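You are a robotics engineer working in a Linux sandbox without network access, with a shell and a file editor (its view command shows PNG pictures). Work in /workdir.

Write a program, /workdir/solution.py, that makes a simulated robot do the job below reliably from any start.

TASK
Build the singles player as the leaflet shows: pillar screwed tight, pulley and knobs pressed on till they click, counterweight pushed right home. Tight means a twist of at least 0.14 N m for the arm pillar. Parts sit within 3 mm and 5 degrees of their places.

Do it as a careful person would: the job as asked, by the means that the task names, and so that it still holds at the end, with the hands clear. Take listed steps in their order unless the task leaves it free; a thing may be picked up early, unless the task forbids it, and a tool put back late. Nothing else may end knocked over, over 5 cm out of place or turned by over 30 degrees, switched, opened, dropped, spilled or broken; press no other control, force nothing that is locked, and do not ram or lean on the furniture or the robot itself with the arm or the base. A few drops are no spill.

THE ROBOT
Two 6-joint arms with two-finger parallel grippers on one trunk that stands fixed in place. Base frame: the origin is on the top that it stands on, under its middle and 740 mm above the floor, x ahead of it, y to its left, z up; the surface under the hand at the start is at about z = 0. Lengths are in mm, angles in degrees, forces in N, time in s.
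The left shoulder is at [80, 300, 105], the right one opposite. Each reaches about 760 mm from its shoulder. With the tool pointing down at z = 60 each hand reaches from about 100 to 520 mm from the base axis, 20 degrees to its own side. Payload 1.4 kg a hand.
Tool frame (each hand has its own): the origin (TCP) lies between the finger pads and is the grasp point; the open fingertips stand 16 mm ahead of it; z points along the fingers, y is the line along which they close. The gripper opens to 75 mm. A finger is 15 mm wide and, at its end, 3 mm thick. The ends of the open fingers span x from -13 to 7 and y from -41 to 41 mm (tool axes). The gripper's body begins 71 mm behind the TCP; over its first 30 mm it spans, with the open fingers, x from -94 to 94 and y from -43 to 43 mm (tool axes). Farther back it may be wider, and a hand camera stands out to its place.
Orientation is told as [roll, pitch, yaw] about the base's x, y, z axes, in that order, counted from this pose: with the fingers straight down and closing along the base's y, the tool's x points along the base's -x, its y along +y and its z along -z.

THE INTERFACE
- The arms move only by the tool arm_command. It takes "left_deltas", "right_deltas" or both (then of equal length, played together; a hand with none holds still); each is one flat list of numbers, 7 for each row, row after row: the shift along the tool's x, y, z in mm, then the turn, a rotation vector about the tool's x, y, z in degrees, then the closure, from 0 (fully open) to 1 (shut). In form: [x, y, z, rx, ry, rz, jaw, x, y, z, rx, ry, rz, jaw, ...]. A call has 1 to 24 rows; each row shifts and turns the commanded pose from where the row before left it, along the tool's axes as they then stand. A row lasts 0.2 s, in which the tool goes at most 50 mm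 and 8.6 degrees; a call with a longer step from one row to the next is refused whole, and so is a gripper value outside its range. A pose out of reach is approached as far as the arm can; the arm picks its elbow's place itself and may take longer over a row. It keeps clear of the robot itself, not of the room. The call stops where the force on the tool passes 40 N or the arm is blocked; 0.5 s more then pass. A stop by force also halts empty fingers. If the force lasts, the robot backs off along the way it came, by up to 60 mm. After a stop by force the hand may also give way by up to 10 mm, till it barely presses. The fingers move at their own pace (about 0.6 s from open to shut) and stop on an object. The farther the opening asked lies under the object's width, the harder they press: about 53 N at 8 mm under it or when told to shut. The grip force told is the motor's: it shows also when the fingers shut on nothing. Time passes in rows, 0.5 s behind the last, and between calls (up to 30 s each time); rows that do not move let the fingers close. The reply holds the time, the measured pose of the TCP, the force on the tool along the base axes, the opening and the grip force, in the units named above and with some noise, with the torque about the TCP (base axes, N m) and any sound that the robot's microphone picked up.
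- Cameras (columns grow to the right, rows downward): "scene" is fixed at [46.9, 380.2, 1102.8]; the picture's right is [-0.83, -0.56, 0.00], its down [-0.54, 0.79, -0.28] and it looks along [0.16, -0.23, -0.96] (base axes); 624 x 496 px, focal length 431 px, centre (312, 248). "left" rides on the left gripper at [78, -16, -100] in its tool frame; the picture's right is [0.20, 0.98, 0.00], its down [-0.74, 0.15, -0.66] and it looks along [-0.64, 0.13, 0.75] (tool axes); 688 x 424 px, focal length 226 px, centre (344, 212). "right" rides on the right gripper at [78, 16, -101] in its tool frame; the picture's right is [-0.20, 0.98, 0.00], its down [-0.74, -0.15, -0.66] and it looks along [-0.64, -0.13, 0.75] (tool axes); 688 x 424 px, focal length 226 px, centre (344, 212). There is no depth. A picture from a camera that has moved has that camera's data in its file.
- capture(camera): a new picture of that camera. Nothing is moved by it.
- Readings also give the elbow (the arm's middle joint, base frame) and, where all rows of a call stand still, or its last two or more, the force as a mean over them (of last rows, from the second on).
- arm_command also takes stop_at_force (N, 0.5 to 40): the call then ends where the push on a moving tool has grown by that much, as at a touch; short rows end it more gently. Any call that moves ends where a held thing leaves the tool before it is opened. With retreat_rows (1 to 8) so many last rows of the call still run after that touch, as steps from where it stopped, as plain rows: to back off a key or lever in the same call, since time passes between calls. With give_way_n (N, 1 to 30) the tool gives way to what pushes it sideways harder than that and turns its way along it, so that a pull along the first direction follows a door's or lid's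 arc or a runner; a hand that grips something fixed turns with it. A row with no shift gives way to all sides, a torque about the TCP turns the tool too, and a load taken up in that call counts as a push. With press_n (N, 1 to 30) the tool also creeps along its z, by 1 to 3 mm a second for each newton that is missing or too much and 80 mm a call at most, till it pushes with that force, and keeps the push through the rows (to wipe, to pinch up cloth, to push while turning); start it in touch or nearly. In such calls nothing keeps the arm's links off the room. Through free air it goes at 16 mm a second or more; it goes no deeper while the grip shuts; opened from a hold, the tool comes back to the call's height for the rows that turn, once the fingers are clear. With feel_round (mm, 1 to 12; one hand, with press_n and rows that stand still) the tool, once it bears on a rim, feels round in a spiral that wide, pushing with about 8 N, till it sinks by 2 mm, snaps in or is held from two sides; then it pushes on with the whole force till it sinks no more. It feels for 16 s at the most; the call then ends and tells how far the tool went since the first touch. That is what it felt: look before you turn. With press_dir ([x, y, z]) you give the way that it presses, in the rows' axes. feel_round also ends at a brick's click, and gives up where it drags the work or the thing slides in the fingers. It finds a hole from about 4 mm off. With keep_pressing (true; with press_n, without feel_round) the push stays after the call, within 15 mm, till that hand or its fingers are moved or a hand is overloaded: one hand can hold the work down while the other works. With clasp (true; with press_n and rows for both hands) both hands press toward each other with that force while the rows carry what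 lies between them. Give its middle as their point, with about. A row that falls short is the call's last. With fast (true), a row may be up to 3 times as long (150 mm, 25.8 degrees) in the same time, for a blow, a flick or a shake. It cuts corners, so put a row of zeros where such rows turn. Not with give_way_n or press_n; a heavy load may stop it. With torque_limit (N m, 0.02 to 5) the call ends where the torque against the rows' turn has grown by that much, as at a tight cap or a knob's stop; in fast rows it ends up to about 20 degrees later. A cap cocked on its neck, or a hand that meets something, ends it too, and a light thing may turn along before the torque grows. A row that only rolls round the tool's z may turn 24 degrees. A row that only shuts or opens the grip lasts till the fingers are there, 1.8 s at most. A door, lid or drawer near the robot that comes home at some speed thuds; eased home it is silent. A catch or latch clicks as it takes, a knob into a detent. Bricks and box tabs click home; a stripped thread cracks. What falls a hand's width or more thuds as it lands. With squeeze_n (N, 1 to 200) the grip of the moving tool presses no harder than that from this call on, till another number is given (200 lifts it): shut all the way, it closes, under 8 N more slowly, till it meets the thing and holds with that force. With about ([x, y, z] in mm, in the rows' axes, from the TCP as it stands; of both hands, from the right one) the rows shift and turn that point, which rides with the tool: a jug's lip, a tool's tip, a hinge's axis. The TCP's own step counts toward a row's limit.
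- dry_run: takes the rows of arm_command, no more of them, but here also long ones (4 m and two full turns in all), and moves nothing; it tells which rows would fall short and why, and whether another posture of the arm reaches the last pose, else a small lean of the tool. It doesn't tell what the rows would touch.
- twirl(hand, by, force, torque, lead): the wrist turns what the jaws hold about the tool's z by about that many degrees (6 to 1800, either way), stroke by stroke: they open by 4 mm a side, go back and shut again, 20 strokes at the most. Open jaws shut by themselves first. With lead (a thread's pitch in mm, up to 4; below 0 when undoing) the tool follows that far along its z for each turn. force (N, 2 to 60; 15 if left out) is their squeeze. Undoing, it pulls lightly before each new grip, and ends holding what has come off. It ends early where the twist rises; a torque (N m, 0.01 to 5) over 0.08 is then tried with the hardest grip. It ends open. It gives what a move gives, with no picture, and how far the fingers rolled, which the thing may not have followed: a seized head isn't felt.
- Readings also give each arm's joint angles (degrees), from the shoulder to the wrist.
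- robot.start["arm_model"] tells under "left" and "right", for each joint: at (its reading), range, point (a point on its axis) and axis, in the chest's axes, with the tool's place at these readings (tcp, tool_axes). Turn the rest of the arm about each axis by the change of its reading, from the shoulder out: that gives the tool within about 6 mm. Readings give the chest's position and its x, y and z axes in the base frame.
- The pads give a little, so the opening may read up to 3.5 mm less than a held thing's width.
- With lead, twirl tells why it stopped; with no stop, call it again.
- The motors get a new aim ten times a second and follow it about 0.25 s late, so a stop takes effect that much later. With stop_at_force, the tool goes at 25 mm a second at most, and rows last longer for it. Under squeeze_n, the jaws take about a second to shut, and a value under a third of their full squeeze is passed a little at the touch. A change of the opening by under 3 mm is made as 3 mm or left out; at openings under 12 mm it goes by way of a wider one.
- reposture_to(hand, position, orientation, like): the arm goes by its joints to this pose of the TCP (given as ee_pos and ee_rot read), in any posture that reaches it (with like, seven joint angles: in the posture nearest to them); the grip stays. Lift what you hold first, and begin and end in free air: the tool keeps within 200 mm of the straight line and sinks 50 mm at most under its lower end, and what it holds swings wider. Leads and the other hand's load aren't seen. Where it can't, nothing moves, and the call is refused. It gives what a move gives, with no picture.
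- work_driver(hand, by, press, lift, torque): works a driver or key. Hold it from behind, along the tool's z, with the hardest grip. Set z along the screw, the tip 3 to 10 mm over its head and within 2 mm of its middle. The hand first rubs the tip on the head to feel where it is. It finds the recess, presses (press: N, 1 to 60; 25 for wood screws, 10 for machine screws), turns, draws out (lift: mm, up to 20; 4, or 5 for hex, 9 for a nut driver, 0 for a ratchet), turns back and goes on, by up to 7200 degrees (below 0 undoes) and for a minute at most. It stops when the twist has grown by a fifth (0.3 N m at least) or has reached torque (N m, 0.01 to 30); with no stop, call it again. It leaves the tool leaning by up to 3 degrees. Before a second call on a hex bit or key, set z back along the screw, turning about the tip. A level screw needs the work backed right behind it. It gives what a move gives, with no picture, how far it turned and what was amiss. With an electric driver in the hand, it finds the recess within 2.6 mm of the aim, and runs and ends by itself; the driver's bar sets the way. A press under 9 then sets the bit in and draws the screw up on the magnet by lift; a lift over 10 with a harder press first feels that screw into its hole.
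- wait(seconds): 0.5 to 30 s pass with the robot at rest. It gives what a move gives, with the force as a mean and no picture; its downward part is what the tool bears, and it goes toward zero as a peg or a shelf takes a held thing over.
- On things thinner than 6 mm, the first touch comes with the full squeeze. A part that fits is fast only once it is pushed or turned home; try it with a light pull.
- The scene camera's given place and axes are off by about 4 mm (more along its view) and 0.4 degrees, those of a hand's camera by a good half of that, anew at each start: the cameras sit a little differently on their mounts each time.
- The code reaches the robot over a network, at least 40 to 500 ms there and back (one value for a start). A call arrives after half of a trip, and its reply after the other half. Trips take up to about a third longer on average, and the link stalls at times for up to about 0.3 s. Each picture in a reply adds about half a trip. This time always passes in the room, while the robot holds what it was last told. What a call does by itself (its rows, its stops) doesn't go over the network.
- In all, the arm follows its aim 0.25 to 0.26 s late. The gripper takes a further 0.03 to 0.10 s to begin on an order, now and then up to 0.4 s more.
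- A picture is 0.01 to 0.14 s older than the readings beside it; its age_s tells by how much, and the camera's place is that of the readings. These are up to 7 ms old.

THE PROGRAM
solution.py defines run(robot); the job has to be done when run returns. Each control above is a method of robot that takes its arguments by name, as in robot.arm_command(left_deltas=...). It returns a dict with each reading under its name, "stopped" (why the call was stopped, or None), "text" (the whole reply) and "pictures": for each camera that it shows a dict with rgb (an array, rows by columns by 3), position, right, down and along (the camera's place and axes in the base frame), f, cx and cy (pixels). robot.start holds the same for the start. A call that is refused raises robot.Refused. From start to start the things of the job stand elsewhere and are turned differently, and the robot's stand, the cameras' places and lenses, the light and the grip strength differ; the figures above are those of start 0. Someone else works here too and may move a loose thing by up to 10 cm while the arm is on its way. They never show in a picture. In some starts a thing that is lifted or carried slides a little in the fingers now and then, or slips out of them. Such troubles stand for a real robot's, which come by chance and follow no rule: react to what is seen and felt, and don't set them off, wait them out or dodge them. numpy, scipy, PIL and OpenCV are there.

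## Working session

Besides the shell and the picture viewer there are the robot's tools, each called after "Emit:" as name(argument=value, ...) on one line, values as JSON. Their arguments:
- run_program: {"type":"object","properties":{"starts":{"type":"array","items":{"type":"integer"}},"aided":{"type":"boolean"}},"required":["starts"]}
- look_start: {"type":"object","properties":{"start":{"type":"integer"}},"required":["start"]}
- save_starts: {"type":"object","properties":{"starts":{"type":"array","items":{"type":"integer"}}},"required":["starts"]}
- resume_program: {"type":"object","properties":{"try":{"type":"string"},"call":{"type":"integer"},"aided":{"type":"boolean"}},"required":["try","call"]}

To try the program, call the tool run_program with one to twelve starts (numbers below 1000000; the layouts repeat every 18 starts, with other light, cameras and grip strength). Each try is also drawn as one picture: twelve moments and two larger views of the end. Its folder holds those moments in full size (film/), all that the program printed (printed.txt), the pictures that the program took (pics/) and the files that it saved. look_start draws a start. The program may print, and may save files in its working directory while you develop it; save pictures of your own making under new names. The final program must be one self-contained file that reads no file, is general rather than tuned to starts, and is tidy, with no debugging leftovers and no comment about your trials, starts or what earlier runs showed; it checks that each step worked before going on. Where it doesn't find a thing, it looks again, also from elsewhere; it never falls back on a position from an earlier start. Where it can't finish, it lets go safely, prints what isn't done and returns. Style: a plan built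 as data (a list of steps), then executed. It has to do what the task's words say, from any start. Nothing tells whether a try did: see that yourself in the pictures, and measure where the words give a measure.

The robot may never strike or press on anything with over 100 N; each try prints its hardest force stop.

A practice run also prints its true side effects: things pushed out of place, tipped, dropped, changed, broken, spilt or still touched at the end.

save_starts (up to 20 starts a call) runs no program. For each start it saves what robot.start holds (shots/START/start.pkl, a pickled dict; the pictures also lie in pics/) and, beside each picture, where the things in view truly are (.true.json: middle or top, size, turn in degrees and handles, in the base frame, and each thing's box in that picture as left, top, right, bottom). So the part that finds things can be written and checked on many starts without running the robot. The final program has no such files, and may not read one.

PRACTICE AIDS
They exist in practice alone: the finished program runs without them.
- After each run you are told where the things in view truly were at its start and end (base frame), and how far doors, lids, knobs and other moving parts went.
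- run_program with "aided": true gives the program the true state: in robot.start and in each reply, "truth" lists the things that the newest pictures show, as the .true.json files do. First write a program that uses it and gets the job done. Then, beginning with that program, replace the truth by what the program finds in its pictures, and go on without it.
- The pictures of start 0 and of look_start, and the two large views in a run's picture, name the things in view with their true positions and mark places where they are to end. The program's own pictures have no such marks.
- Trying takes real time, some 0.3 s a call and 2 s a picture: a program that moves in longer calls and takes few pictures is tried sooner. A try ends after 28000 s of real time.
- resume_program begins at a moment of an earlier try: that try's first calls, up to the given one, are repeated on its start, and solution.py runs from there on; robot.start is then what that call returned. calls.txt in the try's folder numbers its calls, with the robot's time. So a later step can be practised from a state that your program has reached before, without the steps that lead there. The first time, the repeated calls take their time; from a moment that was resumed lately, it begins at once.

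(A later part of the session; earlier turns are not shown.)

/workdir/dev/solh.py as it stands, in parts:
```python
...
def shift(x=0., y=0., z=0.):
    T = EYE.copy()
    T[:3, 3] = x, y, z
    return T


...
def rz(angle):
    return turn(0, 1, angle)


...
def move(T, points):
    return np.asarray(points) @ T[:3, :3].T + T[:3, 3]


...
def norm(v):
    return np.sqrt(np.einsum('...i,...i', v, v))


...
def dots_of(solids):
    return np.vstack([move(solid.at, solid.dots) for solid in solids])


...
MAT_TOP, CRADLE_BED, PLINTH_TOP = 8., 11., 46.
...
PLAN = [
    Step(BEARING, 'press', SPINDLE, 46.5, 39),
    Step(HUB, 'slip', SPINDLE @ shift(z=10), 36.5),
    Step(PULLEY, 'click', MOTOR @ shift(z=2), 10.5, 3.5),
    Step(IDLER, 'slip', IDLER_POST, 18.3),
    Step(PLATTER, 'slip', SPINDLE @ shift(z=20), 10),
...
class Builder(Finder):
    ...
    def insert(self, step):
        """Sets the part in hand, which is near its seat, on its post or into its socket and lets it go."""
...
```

```bash
cd /workdir && cmp solution.py dev/clean_050.py && echo same && python -m py_compile solution.py && echo compiles && wc -l solution.py && grep -nE "open\(|np\.load|pickle|imwrite|\.save\(|truth|TODO|DEBUG" solution.py; ls; ls -d */ | head -50
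```

```text
same
compiles
2323 solution.py
__pycache__
build.sh
dev
pics
runs
shots
solution.py
src
start0
__pycache__/
dev/
pics/
runs/
shots/
src/
start0/
```

```bash
cd /workdir && sed -n 1,140p solution.py
```

```text
"""Builds the singles player from its kit, with two soft arms that work by sight and feel.

The arms first calibrate themselves on the plinth and the mat and find the parts by fitting
models to their pictures. Then they work through PLAN, one part after the other.
Lengths are in mm and angles in degrees; a pose is a 4 x 4 matrix.
"""
import copy
import itertools
import re
from collections import namedtuple
from contextlib import suppress
from dataclasses import dataclass, replace
from functools import cache
from operator import attrgetter

import cv2
import numpy as np
from scipy.optimize import least_squares, linprog
from scipy.spatial import ConvexHull
from scipy.spatial.transform import Rotation


class Trouble(Exception):
    """A move did not work out as it was meant to."""


class Adrift(Trouble):
    """The plinth has been moved."""


class Astray(Trouble):
    """A part is not where, or not as, it was thought to be."""


# ---------------------------------------------------------------- poses and solids

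EYE = np.eye(4)
UP = np.array([0., 0., 1.])


def shift(x=0., y=0., z=0.):
    T = EYE.copy()
    T[:3, 3] = x, y, z
    return T


def turn(i, j, angle):
    T = EYE.copy()
    T[i, i] = T[j, j] = np.cos(np.radians(angle))
    T[j, i] = np.sin(np.radians(angle))
    T[i, j] = -T[j, i]
    return T


def rx(angle):
    return turn(1, 2, angle)


def ry(angle):
    return turn(2, 0, angle)


def rz(angle):
    return turn(0, 1, angle)


def twist(v):
    """The pose that a shift and a rotation vector make."""
    T = shift(*v[:3])
    T[:3, :3] = cv2.Rodrigues(np.radians(np.asarray(v[3:], float)))[0]
    return T


def untwist(T):
    w = np.array([T[2, 1] - T[1, 2], T[0, 2] - T[2, 0], T[1, 0] - T[0, 1]]) / 2
    sine = norm(w)
    angle = np.degrees(np.arctan2(sine, (np.trace(T) - 2) / 2))
    return np.r_[T[:3, 3], w * angle / max(sine, 1e-12)]


def inv(T):
    out = EYE.copy()
    out[:3, :3] = T[:3, :3].T
    out[:3, 3] = -T[:3, 3] @ T[:3, :3]
    return out


def move(T, points):
    return np.asarray(points) @ T[:3, :3].T + T[:3, 3]


def unmove(T, points):
    return (points - T[:3, 3]) @ T[:3, :3]


def norm(v):
    return np.sqrt(np.einsum('...i,...i', v, v))


def unit(v):
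    return v / np.maximum(norm(v), 1e-12)[..., None]


def heading(v):
    return np.degrees(np.arctan2(v[1], v[0]))


def levelled(X, z):
    """The pose X set upright at height z."""
    return shift(X[0, 3], X[1, 3], z) @ rz(heading(X[:, 0]))


def untilted(X):
    """The turn of X, with its steepest axis set plumb."""
    steepest = X[:3, np.argmax(abs(X[2, :3]))]
    axis = np.cross(steepest * np.sign(steepest[2]), UP)
    return twist(np.r_[0, 0, 0, unit(axis) * np.degrees(np.arcsin(norm(axis)))]) @ shift(*-X[:3, 3]) @ X


def dotted(lines, step):
    """Points along straight lines, and the lines' direction at each."""
    points, ways = [np.zeros((0, 3))], [np.zeros((0, 3))]
    for a, b in lines:
        a, b = np.asarray(a, float), np.asarray(b, float)
        n = max(1, int(norm(b - a) / step))
        points.append(a + (np.arange(n)[:, None] + .5) / n * (b - a))
        ways.append(np.tile(unit(b - a), (n, 1)))
    return np.vstack(points), np.vstack(ways)


def loop(corners):
    return list(zip(corners, corners[1:] + corners[:1]))


def circle(radius, z, n):
    a = np.arange(n) * 2 * np.pi / n
    return np.c_[radius * np.cos(a), radius * np.sin(a), z + 0 * a]


class Solid:
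```

```bash
cd /workdir && ls runs | tail -15; echo; ls runs/$(ls runs | tail -1); echo; for d in runs/*; do ls $d; done | grep -oE '[0-9]+' | sort -n | uniq | tr '\n' ' '; echo; ls shots | sort -n | tr '\n' ' '; echo; python -c "
done={s%18 for s in (308,311,313,315,316,318,321,325,327,332,335,338)}
print(sorted(set(range(18))-done))"; ls dev | head -120
```

```text
045_start340
047_start320
049_start320
050_start308
050_start311
050_start313
050_start315
050_start316
050_start318
050_start321
050_start325
050_start327
050_start332
050_start335
050_start338

calls.txt
film
film.png
pics
printed.txt
solution.py

6 
0 1 2 3 4 5 6 7 8 9 10 11 12 13 14 15 16 17 268 304 320 
[0, 4, 6, 13, 16, 17]
ba.py
cal_014_start1.pkl
cal_014_start2.pkl
ch.py
ci.py
cj.py
ck.py
ck320.pkl
cl.py
clean_037.py
clean_042.py
clean_045.py
clean_050.py
cmp9.py
crop.py
d1.py
d2.py
d3.py
d4.py
d5.py
d6.py
d7.py
d8.py
d9.py
dc.py
dc2.py
dc3.py
dc4.py
de.py
de2.py
de3.py
de4.py
de5.py
de6.py
de7.py
dims.py
dl.py
dm.py
dn.py
dq.py
drop.py
drop_rest.py
ds
ds.py
dsc.py
dt.py
dt.sh
dt2.py
dt3.py
du.py
dv.py
dw.py
dx.py
e1.py
ed.py
el.py
end042_0.png
end042_1.png
fall.py
fk.py
fk2.py
fr.py
gy.py
gz.py
h_job_old.py
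hb1.py
hb2.py
hb268.txt
hb2a.txt
hb2b.txt
hb3.py
hb304.txt
hit.py
hit2.py
hit3.pkl
hit3.py
hit4.py
hit5.py
hit6.py
hm1.py
hm320.pkl
hook.py
hov.py
jl.py
k1.py
k2.py
k3.py
kin.py
kv.py
kw.py
kx.py
l3.py
l4.py
l5.py
l6.pkl
l6.py
l7.py
l8.py
lg.pkl
lg.py
lg2.py
lg3.py
lg4.py
lg5.py
lib0.py
lib1.py
lint.py
log.py
ly.py
mc.py
mc_a.txt
mc_b.txt
meas.py
mk320.py
o1.txt
o2.txt
oa.py
opt.py
opt320.py
opt_faithful.py
```

```bash
cd /workdir && ls runs | sed 's/.*start//' | sort -n | uniq | tr '\n' ' '
```

```text
0 1 2 3 6 16 18 19 20 21 22 23 24 25 26 27 28 29 30 31 32 33 34 35 36 37 38 40 41 42 43 44 45 46 47 48 49 50 51 52 53 54 55 56 57 58 59 60 61 62 63 64 65 66 67 68 73 74 75 76 78 82 83 84 85 87 88 89 90 91 92 93 94 96 100 102 103 105 106 107 108 111 112 113 114 115 116 117 119 120 122 129 130 144 145 146 147 148 150 154 156 157 158 159 161 162 163 165 166 168 170 172 173 174 175 176 177 183 201 219 234 235 236 237 238 239 240 241 242 243 244 245 246 249 264 265 266 267 268 269 270 271 272 273 274 275 276 277 278 279 280 281 300 301 302 303 304 305 306 307 308 309 310 311 312 313 314 315 316 317 318 319 320 321 322 323 325 327 332 335 338 340 
```

Emit:
run_program(starts=[360,364,366,373,376,377])

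```text
start 360: the program ran to its end; ended at 1299 s after 774 calls; force stops 0; side effects: none; picture: runs/051_start360/film.png
truly, at the start (base frame, mm): walnut plinth middle [340.0, 160.0, 51.0], turned -90.0 degrees; brass bearing middle [196.0, 175.0, 11.0], turned 63.0 degrees; platter hub middle [140.0, 534.0, 10.0], turned -26.0 degrees; idler wheel middle [207.0, -134.0, 17.0], turned 159.0 degrees; spoked platter middle [418.0, 526.0, 13.0], turned 24.0 degrees; singles adapter middle [146.0, 47.0, 7.0], turned -59.0 degrees; arm rest middle [450.0, -185.0, 32.0], turned -90.0 degrees; tone arm middle [358.0, -39.0, 19.0], turned -90.0 degrees; counterweight middle [355.0, -115.0, 23.0], turned -90.0 degrees; arm pillar middle [492.0, -108.0, 21.0], turned 32.0 degrees; speed knob middle [337.0, -229.0, 17.0], turned -25.0 degrees; volume knob middle [287.0, -237.0, 17.0], turned 62.0 degrees; blue work mat middle [355.0, 160.0, 7.0], turned -90.0 degrees; singles player leaflet middle [644.0, 170.0, 133.0], turned -90.0 degrees
truly, at the end (base frame, mm): walnut plinth middle [341.0, 160.0, 51.0], turned -90.0 degrees; brass bearing middle [346.0, 198.0, 51.0], turned -88.0 degrees; platter hub middle [346.0, 198.0, 66.0], turned -100.0 degrees; idler wheel middle [377.0, 229.0, 55.0], turned -97.0 degrees; spoked platter middle [346.0, 198.0, 71.0], turned 0.0 degrees; singles adapter middle [346.0, 198.0, 83.0], turned -14.0 degrees; arm rest middle [308.0, 61.0, 70.0], turned -90.0 degrees; tone arm middle [341.0, 56.0, 89.0], turned -90.0 degrees; counterweight middle [424.0, 60.0, 90.0], turned -90.0 degrees; motor pulley middle [395.0, 247.0, 56.0], turned -86.0 degrees; arm pillar middle [399.0, 60.0, 75.0], turned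 -71.0 degrees; speed knob middle [255.0, 272.0, 56.0], turned 79.0 degrees; volume knob middle [257.0, 115.0, 56.0], turned 106.0 degrees; blue work mat middle [355.0, 160.0, 7.0], turned -90.0 degrees

start 364: the program ran to its end; ended at 1061 s after 727 calls; force stops 0; side effects: none; picture: runs/051_start364/film.png
truly, at the start (base frame, mm): walnut plinth middle [369.0, 141.0, 51.0], turned -84.0 degrees; brass bearing middle [99.0, 168.0, 5.0], turned 172.0 degrees; platter hub middle [148.0, 386.0, 10.0], turned 161.0 degrees; idler wheel middle [189.0, -157.0, 13.0], turned -165.0 degrees; spoked platter middle [439.0, 520.0, 13.0], turned 73.0 degrees; singles adapter middle [125.0, 28.0, 7.0], turned 151.0 degrees; arm rest middle [450.0, -185.0, 32.0], turned -90.0 degrees; tone arm middle [358.0, -39.0, 19.0], turned -90.0 degrees; counterweight middle [355.0, -115.0, 23.0], turned -90.0 degrees; motor pulley middle [271.0, 532.0, 16.0], turned -161.0 degrees; arm pillar middle [489.0, -135.0, 21.0], turned 57.0 degrees; speed knob middle [373.0, -235.0, 17.0], turned 126.0 degrees; volume knob middle [323.0, -162.0, 17.0], turned -177.0 degrees; blue work mat middle [355.0, 160.0, 7.0], turned -90.0 degrees; singles player leaflet middle [637.0, 169.0, 133.0], turned -91.0 degrees
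truly, at the end (base frame, mm): walnut plinth middle [369.0, 141.0, 51.0], turned -84.0 degrees; spoked platter middle [370.0, 179.0, 71.0], turned 6.0 degrees; singles adapter middle [370.0, 179.0, 83.0], turned -158.0 degrees; arm rest middle [348.0, 38.0, 70.0], turned -83.0 degrees; tone arm middle [381.0, 38.0, 89.0], turned -84.0 degrees; counterweight middle [463.0, 51.0, 90.0], turned -84.0 degrees; arm pillar middle [438.0, 48.0, 75.0], turned -25.0 degrees; speed knob middle [272.0, 243.0, 56.0], turned 132.0 degrees; volume knob middle [291.0, 87.0, 56.0], turned -156.0 degrees; blue work mat middle [355.0, 160.0, 7.0], turned -90.0 degrees

start 366: the program ran to its end; ended at 1212 s after 809 calls; force stops 0; side effects: none; picture: runs/051_start366/film.png
truly, at the start (base frame, mm): walnut plinth middle [358.0, 32.0, 51.0], turned 2.0 degrees; brass bearing middle [139.0, 102.0, 5.0], turned -173.0 degrees; platter hub middle [135.0, 222.0, 10.0], turned -28.0 degrees; idler wheel middle [167.0, 30.0, 9.0], turned -127.0 degrees; spoked platter middle [387.0, 353.0, 13.0], turned 4.0 degrees; singles adapter middle [197.0, -277.0, 14.0], turned 40.0 degrees; arm rest middle [450.0, -335.0, 32.0], turned -90.0 degrees; tone arm middle [358.0, -189.0, 19.0], turned -90.0 degrees; counterweight middle [355.0, -265.0, 23.0], turned -90.0 degrees; motor pulley middle [225.0, 279.0, 16.0], turned -112.0 degrees; arm pillar middle [443.0, -240.0, 21.0], turned 109.0 degrees; speed knob middle [331.0, -379.0, 17.0], turned -132.0 degrees; volume knob middle [315.0, -335.0, 17.0], turned -90.0 degrees; blue work mat middle [355.0, 10.0, 7.0], turned -90.0 degrees; singles player leaflet middle [629.0, -11.0, 133.0], turned -91.0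 degrees
truly, at the end (base frame, mm): walnut plinth middle [358.0, 32.0, 51.0], turned 2.0 degrees; platter hub middle [320.0, 36.0, 66.0], turned -168.0 degrees; idler wheel middle [288.0, 66.0, 55.0], turned -95.0 degrees; spoked platter middle [319.0, 36.0, 71.0], turned -89.0 degrees; singles adapter middle [320.0, 36.0, 83.0], turned 11.0 degrees; arm rest middle [459.0, 4.0, 70.0], turned 1.0 degrees; tone arm middle [461.0, 37.0, 89.0], turned 1.0 degrees; counterweight middle [456.0, 119.0, 90.0], turned 1.0 degrees; arm pillar middle [456.0, 94.0, 75.0], turned -177.0 degrees; speed knob middle [249.0, -58.0, 56.0], turned -71.0 degrees; volume knob middle [406.0, -50.0, 56.0], turned -44.0 degrees

start 373: the program ran to its end; ended at 1218 s after 696 calls; force stops 0; side effects: none; picture: runs/051_start373/film.png
truly, at the start (base frame, mm): walnut plinth middle [357.0, 252.0, 51.0], turned -11.0 degrees; brass bearing middle [205.0, 551.0, 13.0], turned -81.0 degrees; platter hub middle [139.0, 441.0, 10.0], turned 37.0 degrees; idler wheel middle [206.0, -48.0, 17.0], turned -10.0 degrees; spoked platter middle [368.0, 565.0, 13.0], turned 89.0 degrees; singles adapter middle [152.0, 73.0, 7.0], turned -145.0 degrees; arm rest middle [451.0, -89.0, 32.0], turned -90.0 degrees; tone arm middle [359.0, 56.0, 19.0], turned -90.0 degrees; motor pulley middle [54.0, 543.0, 8.0], turned 23.0 degrees; arm pillar middle [479.0, -46.0, 21.0], turned 91.0 degrees; speed knob middle [416.0, -89.0, 17.0], turned 135.0 degrees; volume knob middle [316.0, -89.0, 17.0], turned -90.0 degrees; blue work mat middle [355.0, 256.0, 7.0], turned -90.0 degrees; singles player leaflet middle [636.0, 270.0, 133.0], turned -88.0 degrees
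truly, at the end (base frame, mm): walnut plinth middle [358.0, 252.0, 51.0], turned -11.0 degrees; platter hub middle [322.0, 263.0, 66.0], turned -48.0 degrees; idler wheel middle [297.0, 300.0, 55.0], turned 9.0 degrees; spoked platter middle [321.0, 263.0, 71.0], turned 78.0 degrees; singles adapter middle [322.0, 263.0, 83.0], turned -96.0 degrees; arm rest middle [451.0, 202.0, 70.0], turned -10.0 degrees; tone arm middle [462.0, 233.0, 89.0], turned -10.0 degrees; counterweight middle [472.0, 315.0, 90.0], turned -10.0 degrees; arm pillar middle [467.0, 290.0, 75.0], turned 18.0 degrees; speed knob middle [232.0, 188.0, 56.0], turned 169.0 degrees; volume knob middle [387.0, 161.0, 56.0], turned -56.0 degrees; blue work mat middle [356.0, 256.0, 7.0], turned -90.0 degrees

start 376: the program ran to its end; ended at 1021 s after 884 calls; force stops 0; side effects: none; picture: runs/051_start376/film.png
truly, at the start (base frame, mm): walnut plinth middle [340.0, 260.0, 51.0], turned -90.0 degrees; platter hub middle [181.0, 326.0, 15.0], turned 108.0 degrees; idler wheel middle [121.0, 108.0, 9.0], turned 153.0 degrees; spoked platter middle [415.0, 609.0, 13.0], turned 52.0 degrees; singles adapter middle [208.0, 30.0, 15.0], turned -113.0 degrees; arm rest middle [450.0, -85.0, 32.0], turned -90.0 degrees; tone arm middle [358.0, 61.0, 19.0], turned -90.0 degrees; counterweight middle [355.0, -15.0, 23.0], turned -90.0 degrees; motor pulley middle [76.0, 494.0, 8.0], turned -102.0 degrees; arm pillar middle [482.0, -6.0, 21.0], turned -19.0 degrees; speed knob middle [400.0, -126.0, 17.0], turned -78.0 degrees; volume knob middle [337.0, -115.0, 17.0], turned -59.0 degrees; blue work mat middle [355.0, 260.0, 7.0], turned -90.0 degrees; singles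 player leaflet middle [632.0, 252.0, 133.0], turned -92.0 degrees
truly, at the end (base frame, mm): walnut plinth middle [340.0, 260.0, 51.0], turned -90.0 degrees; platter hub middle [345.0, 298.0, 66.0], turned 127.0 degrees; idler wheel middle [376.0, 329.0, 55.0], turned -117.0 degrees; spoked platter middle [344.0, 298.0, 71.0], turned 0.0 degrees; singles adapter middle [345.0, 298.0, 83.0], turned -53.0 degrees; arm rest middle [308.0, 160.0, 70.0], turned -90.0 degrees; tone arm middle [341.0, 155.0, 89.0], turned -90.0 degrees; counterweight middle [423.0, 160.0, 90.0], turned -90.0 degrees; motor pulley middle [394.0, 347.0, 56.0], turned 167.0 degrees; arm pillar middle [398.0, 160.0, 75.0], turned 1.0 degrees; speed knob middle [254.0, 372.0, 56.0], turned 27.0 degrees; volume knob middle [256.0, 215.0, 56.0], turned 2.0 degrees; blue work mat middle [355.0, 260.0, 7.0], turned -90.0 degrees

start 377: the program ran to its end; ended at 1131 s after 691 calls; force stops 0; side effects: none; picture: runs/051_start377/film.png
truly, at the start (base frame, mm): walnut plinth middle [290.0, 110.0, 51.0], turned -90.0 degrees; brass bearing middle [88.0, 48.0, 5.0], turned 43.0 degrees; platter hub middle [169.0, 387.0, 18.0], turned -38.0 degrees; idler wheel middle [59.0, -99.0, 9.0], turned 146.0 degrees; spoked platter middle [337.0, 413.0, 13.0], turned 159.0 degrees; singles adapter middle [102.0, -25.0, 7.0], turned 95.0 degrees; arm rest middle [400.0, -235.0, 32.0], turned -90.0 degrees; tone arm middle [308.0, -89.0, 19.0], turned -90.0 degrees; counterweight middle [305.0, -165.0, 23.0], turned -90.0 degrees; motor pulley middle [190.0, 451.0, 16.0], turned -37.0 degrees; arm pillar middle [407.0, -144.0, 21.0], turned 63.0 degrees; speed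 knob middle [351.0, -210.0, 17.0], turned -90.0 degrees; volume knob middle [283.0, -270.0, 17.0], turned -136.0 degrees; blue work mat middle [305.0, 110.0, 7.0], turned -90.0 degrees; singles player leaflet middle [583.0, 135.0, 133.0], turned -92.0 degrees
truly, at the end (base frame, mm): walnut plinth middle [291.0, 111.0, 51.0], turned -90.0 degrees; platter hub middle [295.0, 149.0, 66.0], turned -129.0 degrees; idler wheel middle [326.0, 179.0, 55.0], turned -78.0 degrees; spoked platter middle [296.0, 149.0, 71.0], turned 179.0 degrees; singles adapter middle [296.0, 149.0, 83.0], turned 141.0 degrees; arm rest middle [259.0, 10.0, 70.0], turned -90.0 degrees; tone arm middle [292.0, 6.0, 89.0], turned -90.0 degrees; counterweight middle [374.0, 11.0, 90.0], turned -90.0 degrees; motor pulley middle [345.0, 198.0, 56.0], turned -96.0 degrees; arm pillar middle [349.0, 11.0, 75.0], turned -13.0 degrees; speed knob middle [205.0, 223.0, 56.0], turned 0.0 degrees; volume knob middle [207.0, 66.0, 56.0], turned -76.0 degrees
```

```bash
cd /workdir; cmp solution.py dev/clean_050.py && echo same; for d in runs/051_*; do echo "== $d"; cat $d/printed.txt; cmp $d/solution.py solution.py; ls $d/film | tr '\n' ' '; echo; done; echo; cat dev/meas.py | head -60; ls -t dev | head -30; head -30 runs/051_start360/calls.txt | cut -c1-220
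```

```text
same
== runs/051_start360
00_0s.png 01_39s.png 02_75s.png 03_120s.png 04_191s.png 05_280s.png 06_443s.png 07_621s.png 08_809s.png 09_949s.png 10_1110s.png 11_1299s.png 
== runs/051_start364
00_0s.png 01_35s.png 02_63s.png 03_98s.png 04_172s.png 05_270s.png 06_337s.png 07_462s.png 08_637s.png 09_832s.png 10_923s.png 11_1061s.png 
== runs/051_start366
00_0s.png 01_36s.png 02_78s.png 03_130s.png 04_188s.png 05_279s.png 06_432s.png 07_599s.png 08_788s.png 09_932s.png 10_1088s.png 11_1212s.png 
== runs/051_start373
00_0s.png 01_39s.png 02_78s.png 03_125s.png 04_196s.png 05_287s.png 06_371s.png 07_511s.png 08_724s.png 09_896s.png 10_1052s.png 11_1218s.png 
== runs/051_start376
00_0s.png 01_39s.png 02_69s.png 03_129s.png 04_170s.png 05_247s.png 06_317s.png 07_435s.png 08_537s.png 09_747s.png 10_877s.png 11_1021s.png 
== runs/051_start377
00_0s.png 01_37s.png 02_79s.png 03_120s.png 04_185s.png 05_275s.png 06_358s.png 07_493s.png 08_679s.png 09_836s.png 10_978s.png 11_1131s.png 

import sys; sys.path.insert(0, '/workdir/dev')
from solh import *
# plinth x, y, yaw, then listed parts: name x y z [yaw]
D = {
308: ((290,-190,-90), dict(hub=(295,-152,66), idler=(326,-121,55), platter=(294,-152,71), adapter=(295,-152,83), rest=(258,-290,70,-90), arm=(291,-294,89,-90), weight=(373,-290,90), pulley=(344,-103,56), pillar=(348,-290,75), speed=(204,-78,56), volume=(206,-235,56))),
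311: ((314,-37,-78), dict(hub=(311,1,66), idler=(336,37,55), platter=(310,1,71), adapter=(311,1,83), rest=(304,-141,70,-78), arm=(337,-139,89,-78), weight=(416,-118,90), pillar=(392,-123,75), speed=(207,55,56))),
313: ((340,-40,-90), dict(hub=(345,-2,66), idler=(376,29,55), platter=(345,-2,71), adapter=(345,-2,83), rest=(308,-140,70,-90), arm=(341,-145,89,-90), weight=(423,-140,90), pulley=(394,47,56), pillar=(398,-140,75), speed=(254,72,56), volume=(256,-85,56))),
315: ((340,60,-90), dict(hub=(345,98,66), idler=(376,129,55), platter=(345,98,71), adapter=(346,98,83), rest=(308,-40,70,-90), arm=(341,-45,89,-90), weight=(423,-41,90), pulley=(394,147,56), pillar=(398,-40,75), speed=(254,172,56), volume=(256,15,56))),
316: ((306,195,-164), dict(hub=(344,200,66), idler=(382,179,55), platter=(344,199,71), adapter=(344,201,83), rest=(202,198,70,16), arm=(207,165,89,-164), pulley=(405,167,56), speed=(390,309,56), volume=(240,263,56))),
318: ((340,160,-90), dict(hub=(345,198,66), platter=(345,199,71), adapter=(346,199,83), rest=(308,60,70,-90), arm=(341,56,89,-90), weight=(423,60,90), pillar=(398,60,75), speed=(254,273,56), volume=(256,116,56))),
321: ((370,135,0), dict(hub=(332,140,66), idler=(301,170,55), platter=(332,140,71), adapter=(332,140,83), rest=(471,103,70,1), arm=(475,137,89,1), weight=(469,219,90), pillar=(470,193,75), speed=(259,48,56), volume=(416,51,56))),
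325: ((361,252,10), dict(hub=(322,251,66), idler=(286,276,55), platter=(322,251,71), adapter=(322,251,83), rest=(465,237,70,11), arm=(465,271,89,11), weight=(445,351,90), pillar=(449,326,75), speed=(265,148,56), volume=(419,177,56))),
327: ((277,135,167), dict(hub=(313,122,66), idler=(336,85,55), platter=(313,122,71), adapter=(313,121,83), rest=(187,190,70,-13), arm=(176,158,89,166), pulley=(349,63,56), speed=(406,193,56), volume=(253,227,56))),
332: ((309,-224,84), dict(bearing=(299,-261,51), idler=(266,-289,55), platter=(301,-261,71), adapter=(300,-261,83), rest=(351,-128,70,-96), weight=(236,-116,90), speed=(383,-344,56), volume=(397,-188,56))),
335: ((345,-262,169), dict(hub=(382,-274,66), idler=(406,-310,55), platter=(382,-274,71), adapter=(382,-274,83), rest=(252,-212,70,-11), arm=(243,-243,89,169), weight=(231,-325,90), pillar=(236,-300,75), speed=(471,-198,56), volume=(316,-171,56))),
338: ((372,258,-169), dict(hub=(410,260,66), idler=(447,235,55), platter=(410,260,71), adapter=(411,260,83), rest=(268,271,70,-169), arm=(269,237,89,-169), weight=(289,158,90), pillar=(285,183,75), speed=(467,363,56), volume=(313,332,56)))}
N = dict(zip('bearing hub pulley idler platter adapter pillar rest arm weight volume speed'.split(), PLAN))
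for s, ((x, y, a), parts) in D.items():
    P = shift(x, y, PLINTH_TOP) @ rz(a); e = {}; yw = 0
    for n, v in parts.items():
        d = dots_of(N[n].part.solids); e[n] = norm(np.array(v[:3]) - move(P @ N[n].seat, (d.min(0) + d.max(0)) / 2))
        if len(v) > 3: yw = max(yw, abs((v[3] - a + 90) % 180 - 90))
    w = max(e, key=e.get); print(s, 'worst', w, round(e[w], 1), 'mm, yaw', yw, '| not listed:', [n for n in N if n not in parts])
meas.py
s338.png
s335.png
s332.png
s327.png
s325.png
s321.png
s318.png
s316.png
s315.png
s313.png
s311.png
s308.png
clean_050.py
solh.py
sol.py
s320b.png
opt320.py
ck320.pkl
mk320.py
mc_b.txt
mc_a.txt
mc.py
log.py
src_045
hm320.pkl
recon_045_start320.pkl
hm1.py
s320.png
clean_045.py
1 4.6 s arm_command
2 9.2 s arm_command
3 11.7 s arm_command
4 12.0 s capture
5 14.9 s arm_command
6 15.2 s capture
7 18.2 s arm_command
8 18.6 s capture
9 21.6 s arm_command
10 21.9 s capture
11 25.0 s arm_command
12 25.3 s capture
13 28.4 s arm_command
14 28.7 s capture
15 29.3 s capture
16 33.5 s dry_run
17 39.2 s arm_command
18 41.6 s arm_command
19 42.0 s capture
20 42.5 s dry_run
21 46.8 s arm_command
22 47.1 s capture
23 47.7 s dry_run
24 51.3 s arm_command
25 51.6 s capture
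26 52.2 s dry_run
27 57.8 s arm_command
28 59.3 s arm_command
29 59.6 s capture
30 60.2 s dry_run
```

View /workdir/runs/051_start360/film.png

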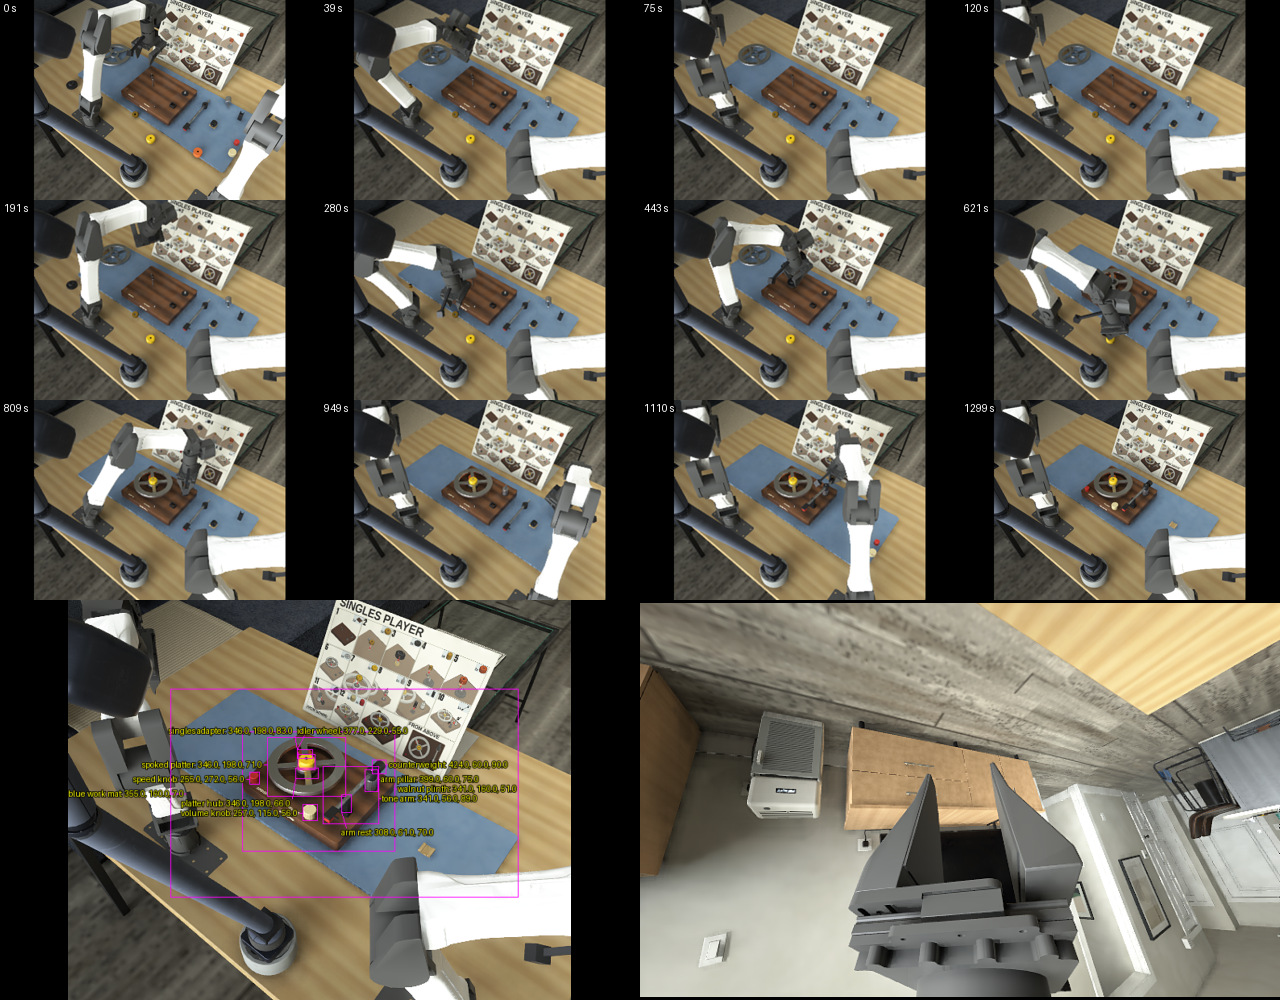

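```bash
cd /workdir && cat > dev/meas51.py <<'EOF'
import sys; sys.path.insert(0, '/workdir/dev')
from solh import *
D = {
360: ((341,160,-90), dict(bearing=(346,198,51), hub=(346,198,66), idler=(377,229,55), platter=(346,198,71), adapter=(346,198,83), rest=(308,61,70,-90), arm=(341,56,89,-90), weight=(424,60,90), pulley=(395,247,56), pillar=(399,60,75), speed=(255,272,56), volume=(257,115,56))),
364: ((369,141,-84), dict(platter=(370,179,71), adapter=(370,179,83), rest=(348,38,70,-83), arm=(381,38,89,-84), weight=(463,51,90), pillar=(438,48,75), speed=(272,243,56), volume=(291,87,56))),
366: ((358,32,2), dict(hub=(320,36,66), idler=(288,66,55), platter=(319,36,71), adapter=(320,36,83), rest=(459,4,70,1), arm=(461,37,89,1), weight=(456,119,90), pillar=(456,94,75), speed=(249,-58,56), volume=(406,-50,56))),
373: ((358,252,-11), dict(hub=(322,263,66), idler=(297,300,55), platter=(321,263,71), adapter=(322,263,83), rest=(451,202,70,-10), arm=(462,233,89,-10), weight=(472,315,90), pillar=(467,290,75), speed=(232,188,56), volume=(387,161,56))),
376: ((340,260,-90), dict(hub=(345,298,66), idler=(376,329,55), platter=(344,298,71), adapter=(345,298,83), rest=(308,160,70,-90), arm=(341,155,89,-90), weight=(423,160,90), pulley=(394,347,56), pillar=(398,160,75), speed=(254,372,56), volume=(256,215,56))),
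377: ((291,111,-90), dict(hub=(295,149,66), idler=(326,179,55), platter=(296,149,71), adapter=(296,149,83), rest=(259,10,70,-90), arm=(292,6,89,-90), weight=(374,11,90), pulley=(345,198,56), pillar=(349,11,75), speed=(205,223,56), volume=(207,66,56)))}
N = dict(zip('bearing hub pulley idler platter adapter pillar rest arm weight volume speed'.split(), PLAN))
for s, ((x, y, a), parts) in D.items():
    P = shift(x, y, PLINTH_TOP) @ rz(a); e = {}; yw = 0
    for n, v in parts.items():
        d = dots_of(N[n].part.solids); e[n] = norm(np.array(v[:3]) - move(P @ N[n].seat, (d.min(0) + d.max(0)) / 2))
        if len(v) > 3: yw = max(yw, abs((v[3] - a + 90) % 180 - 90))
    w = max(e, key=e.get); print(s, 'worst', w, round(e[w], 1), 'mm, yaw', yw, '| not listed:', [n for n in N if n not in parts])
EOF
python dev/meas51.py; ls dev | tail -n +120 | tr '\n' ' '; echo; grep -l "sheet\|hstack" dev/*.py | tr '\n' ' '; echo; for d in runs/051_*; do echo $d $(ls $d/pics/*.png | wc -l) $(awk '{print $4}' $d/calls.txt | sort | uniq -c | tr '\n' ' '); done; ls runs/051_start360/pics | head -12; cat dev/sheet.py 2>/dev/null
```

```text
360 worst rest 1.7 mm, yaw 0 | not listed: []
364 worst weight 1.4 mm, yaw 1 | not listed: ['bearing', 'hub', 'pulley', 'idler']
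366 worst arm 1.9 mm, yaw 1 | not listed: ['bearing', 'pulley']
373 worst platter 1.4 mm, yaw 1 | not listed: ['bearing', 'pulley']
376 worst platter 1.1 mm, yaw 0 | not listed: ['bearing']
377 worst idler 1.3 mm, yaw 0 | not listed: ['bearing']
opt320.py opt_faithful.py p275.png p304.png pl.py prep probe.py probe2.py probe3.py prof.py pu.py pv.py pz.py r1.py r2.py r3.py r4.py r5.py recon.py recon_042_start268.pkl recon_043_start304.pkl recon_045_start320.pkl rect.py rp.py s1.py s10.py s2.py s264.png s265.png s266.png s267.png s268.png s269.png s270.png s271.png s272.png s273.png s274.png s275.png s3.py s301.png s304.png s308.png s311.png s313.png s315.png s316.png s318.png s320.png s320b.png s321.png s325.png s327.png s332.png s335.png s338.png s4.py s5.py s6.py s7.py s8.py s9.py s9.sh s9_a.out s9_b.out s9_new.out s9_old.out sb0.out sb0.py sb1.py sb2.py sb3.py sb4.py sb5.py sb6.py scenes0.png scenes1.png scenes2.png sheet.py sol.py solh.py sols src_025 src_026 src_027 src_036 src_042 src_045 st.py st0.py st1.py st2.py sum.py survey.py sv.py sw.py t1.py t10.py t11.py t2.py t3.py t4.py t5.py t6.py t7.py t8.py t9.py tj.py tr.py v.png v2.png v74.py v85.py v85b.py v85c.py vis1.py w3.py why.py why2.py x1.py x2.py x3.py x4.py x5.pkl x5.py x6.pkl x6.py x7.pkl x8.pkl 
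dev/crop.py dev/d2.py dev/d5.py dev/d8.py dev/d9.py dev/de2.py dev/de5.py dev/dm.py dev/dn.py dev/dt2.py dev/dv.py dev/dw.py dev/dx.py dev/fk.py dev/kv.py dev/pl.py dev/pv.py dev/r2.py dev/r5.py dev/rect.py dev/s1.py dev/s2.py dev/s3.py dev/s5.py dev/sb4.py dev/sb5.py dev/sheet.py dev/st2.py dev/sv.py dev/t10.py dev/t11.py dev/t2.py dev/t4.py dev/t6.py dev/t7.py dev/v74.py dev/v85.py 
runs/051_start360 112 588 arm_command 109 capture 75 dry_run 2 reposture_to
runs/051_start364 104 525 arm_command 101 capture 100 dry_run 1 reposture_to
runs/051_start366 117 586 arm_command 114 capture 108 dry_run 1 reposture_to
runs/051_start373 106 523 arm_command 103 capture 67 dry_run 3 reposture_to
runs/051_start376 110 509 arm_command 107 capture 266 dry_run 2 reposture_to
runs/051_start377 106 496 arm_command 103 capture 88 dry_run 4 reposture_to
000_left.json
000_left.png
000_right.json
000_right.png
000_scene.json
000_scene.png
005_left.json
005_left.png
008_right.json
008_right.png
010_left.json
010_left.png
import glob, sys, cv2, numpy as np
run, out, a, b = sys.argv[1], sys.argv[2], int(sys.argv[3]), int(sys.argv[4])
cols = int(sys.argv[5]) if len(sys.argv) > 5 else 6
num = lambda f: int(f.split('/')[-1].split('_')[0])
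fs = [f for f in sorted(glob.glob(f'runs/{run}/pics/*_left.png') + glob.glob(f'runs/{run}/pics/*_right.png'), key=num) if a <= num(f) <= b]
w = 1800 // cols; h = w * 300 // 488
tiles = []
for f in fs:
    im = cv2.resize(cv2.imread(f)[:300, 100:588], (w, h), interpolation=cv2.INTER_AREA)
    cv2.putText(im, f.split('/')[-1][:-4], (4, 16), 0, .5, (0, 255, 255), 2)
    tiles.append(im)
tiles += [0 * tiles[0]] * (-len(tiles) % cols)
cv2.imwrite(out, np.vstack([np.hstack(tiles[i:i + cols]) for i in range(0, len(tiles), cols)]))
print(len(fs))
```

```bash
cd /workdir && grep -n "^class \|^def \|^    def \|^PLAN" solution.py | sed -n 60,260p
```

```text
488:def camera_pose(picture):
494:class View:
497:    def __init__(self, picture):
505:    def eye(self):
508:    def pixels(self, points):
512:    def rays(self, pixels):
516:    def sees(self, points, screens=(), own=()):
524:    def in_line(self, solids, points):
535:    def evidence(self, colour, against, stride):
545:    def contrast(self, solids, screens):
562:    def darkness(self, X, screens):
571:    def steps(self, pixels, along, across, reach):
585:class Fit:
592:def fit(views, solids, X, spread, about=None, rounds=COARSE, screens=(), swell=1e-4):
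633:def best_of(score, start, spread, rounds=9, tries=50):
683:class Wires(Solid):
686:    def hides(self, eye, points, grow=0.):
690:def fingers(width):
694:def read_pose(position, orientation):
698:class Arm:
701:    def __init__(self, robot, name, sounds):
714:    def frames(self, q):
723:    def joints(self, T):
735:    def elbow(out, up):
743:    def offsets(self, q, errors):
750:    def footing(self, errors):
753:    def tool(self, q=None, errors=None):
758:    def solve(self, T, spare=1.5):
764:    def body(self, q=None, width=None):
773:    def take(self, reply):
778:    def resign(self):
782:    def send(self, aims, **options):
798:    def allows(self, path, last):
810:    def cramped(self, q):
815:    def drive(self, path, strain=None, **options):
832:    def nudge(self, goal):
852:    def straight(self, goal, start=None, step=20.):
860:    def strain_for(self, force, q):
865:    def glide(self, goal, step=20., force=None):
873:    def settle(self, goal, within):
881:    def off_line(self, goal, way):
885:    def creep(self, goal, way, until):
901:    def push(self, goal, way, most, beyond=1.5):
918:    def ease(self):
922:    def recentre(self):
928:    def grip(self, width, **options):
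934:    def look(self, beside):
945:    def aim_view(self, view):
949:    def find_mount(self, views):
969:def joint_path(arm, stations, step, swing):
980:def raised(arm, q, lift):
988:class Cell:
989:    def __init__(self, robot):
999:    def other(self, arm):
1002:    def assembly(self):
1005:    def fixtures(self):
1009:    def things(self, *but):
1014:    def on_mat(self, points):
1019:    def ground(self, points):
1026:    def laid(self, part, attitude, spot):
1031:    def propped(self, part, X):
1045:    def lies_low(self, part, X):
1049:    def off_edge(self, part, X, margin):
1054:    def obstacles(self, arm, *but, parked=False):
1058:    def room(self, arm, q, obstacles, enough, load=(), width=None):
1065:    def route(self, arm, goal, load=(), margin=14.):
1098:    def travel(self, arm, goal, load=(), margin=14.):
1102:    def park(self, arm):
1106:    def look(self, arm):
1109:    def overview(self):
1116:    def find_flat(self, views, solids, against, z, spread, turns):
1131:    def find_leaflet(self, views):
1143:    def get_bearings(self):
1158:    def lookouts(self, arm):
1169:    def in_frame(camera, points):
1175:    def calibration_postures(self, arm, count):
1189:    def sighting(self, view, name, rough):
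1208:    def adjust(self, sightings):
1237:    def calibrate(self):
1245:    def work_out_errors(self):
1271:def samples(solids, heights):
1286:class Chart:
1290:    def __init__(self, cell, views, spots):
1306:    def blank(self, solids):
1313:    def pattern(self, part, attitude):
1321:    def rough_match(self, pattern):
1331:    def best_turns(self, pattern, cells):
1339:    def guesses(self, part):
1352:class Finder(Cell):
1353:    def open_spots(self):
1360:    def clearness(self, arm, q, spots):
1371:    def survey(self, spots, known=()):
1392:    def refind_plinth(self):
1400:    def rated(self, views, part, seen, screens):
1406:    def unlikeliness(self, views, part, X):
1419:    def settled(self, views, part, attitude, spot, rounds):
1435:    def perched(self, views, part, X, spread):
1443:    def by_colour(views, part, X):
1457:    def nearest_views(self, views, point):
1461:    def find(self, part, views, chart, hint=None):
1477:    def seek(self, parts, around=None, known=(), mirages=()):
1498:    def right_way_round(self, view, part, X):
1506:    def study(self, views, part):
1546:def bite(part, lean):
1558:def squared(part, X):
1563:def swept(part, X, across, by):
1570:class Hold:
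1582:    def tool(self):
1585:    def before(self, share=1.):
1590:    def opening(self):
1594:class Planner:
1597:    def __init__(self, cell, step, shunned=(), ignored=()):
1604:    def fits(self, hold, strictness=1.):
1636:    def failures(self, hold):
1641:    def awkwardness(self, hold):
1654:    def grips(self, leans, ease):
1664:    def holds(self, poses, approach=FROM_ABOVE, leans=None, ease=1., asides=(0,)):
1681:    def match(self, *choices):
1691:    def seatings(self):
1700:    def strokes(self):
1715:    def pinch(self, short):
1728:    def takings(self, X, ease=1., asides=(0,)):
1734:    def tippings(self, X):
1744:    def rests(self, start, attitude, barred=(), any_turn=False):
1761:    def transfer(self, takings, Y):
1764:    def stopover(self, X, takings, seatings, barred):
1780:    def next_carry(self, barred=()):
1794:    def clearing(self):
1810:    def way_out(self, taken):
1826:def lined_up(part, X, goal):
1835:def offset(part, X, goal):
1840:class Builder(Finder):
1841:    def __init__(self, robot):
1852:    def clicked(self):
1856:    def swung(self):
1862:    def inspect(self, view, part, screens=()):
1888:    def sight_seat(self, view, step, screens):
1907:    def sight_both(self, step):
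1915:    def check(self, step, arm):
1934:    def load(self, part):
1937:    def aim_for(self, part, X):
1942:    def proud(self, part):
1947:    def reach(self, arm, T, load=()):
1954:    def hover(self, hold, height=HOVER):
1959:    def descend(self, arm, goal):
1977:    def withdraw(self, arm, height=HOVER):
1982:    def grasp(self, part, hold):
2002:    def side_views(self, part, hold):
2013:    def pick(self, step, hold):
2030:    def let_go(self, part, X):
2037:    def put_down(self, part, hold):
2054:    def offer(self, step, aside):
2065:    def enter(self, step, goal, way):
2083:    def press(self, step, goal, way):
2087:    def insert(self, step):
2106:    def reseat(self, step):
2130:    def stroke(self, hold, seat, span, squeeze, torque, pace):
2147:    def screw(self, step):
2164:    def squeeze(self, step):
2189:    def seating(self, step):
2193:    def on_post(self, step, X):
2197:    def known_fast(self, step):
2200:    def sits_right(self, step, X, seat):
2204:    def bring(self, step):
2218:    def finish(self, step):
2229:    def recover(self, step, trouble):
2253:    def turn_to(self, step):
2266:    def advance(self, step):
2275:    def carry_out(self, step):
2295:    def prepare(self):
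2300:    def clear_hands(self):
2313:def run(robot):
```

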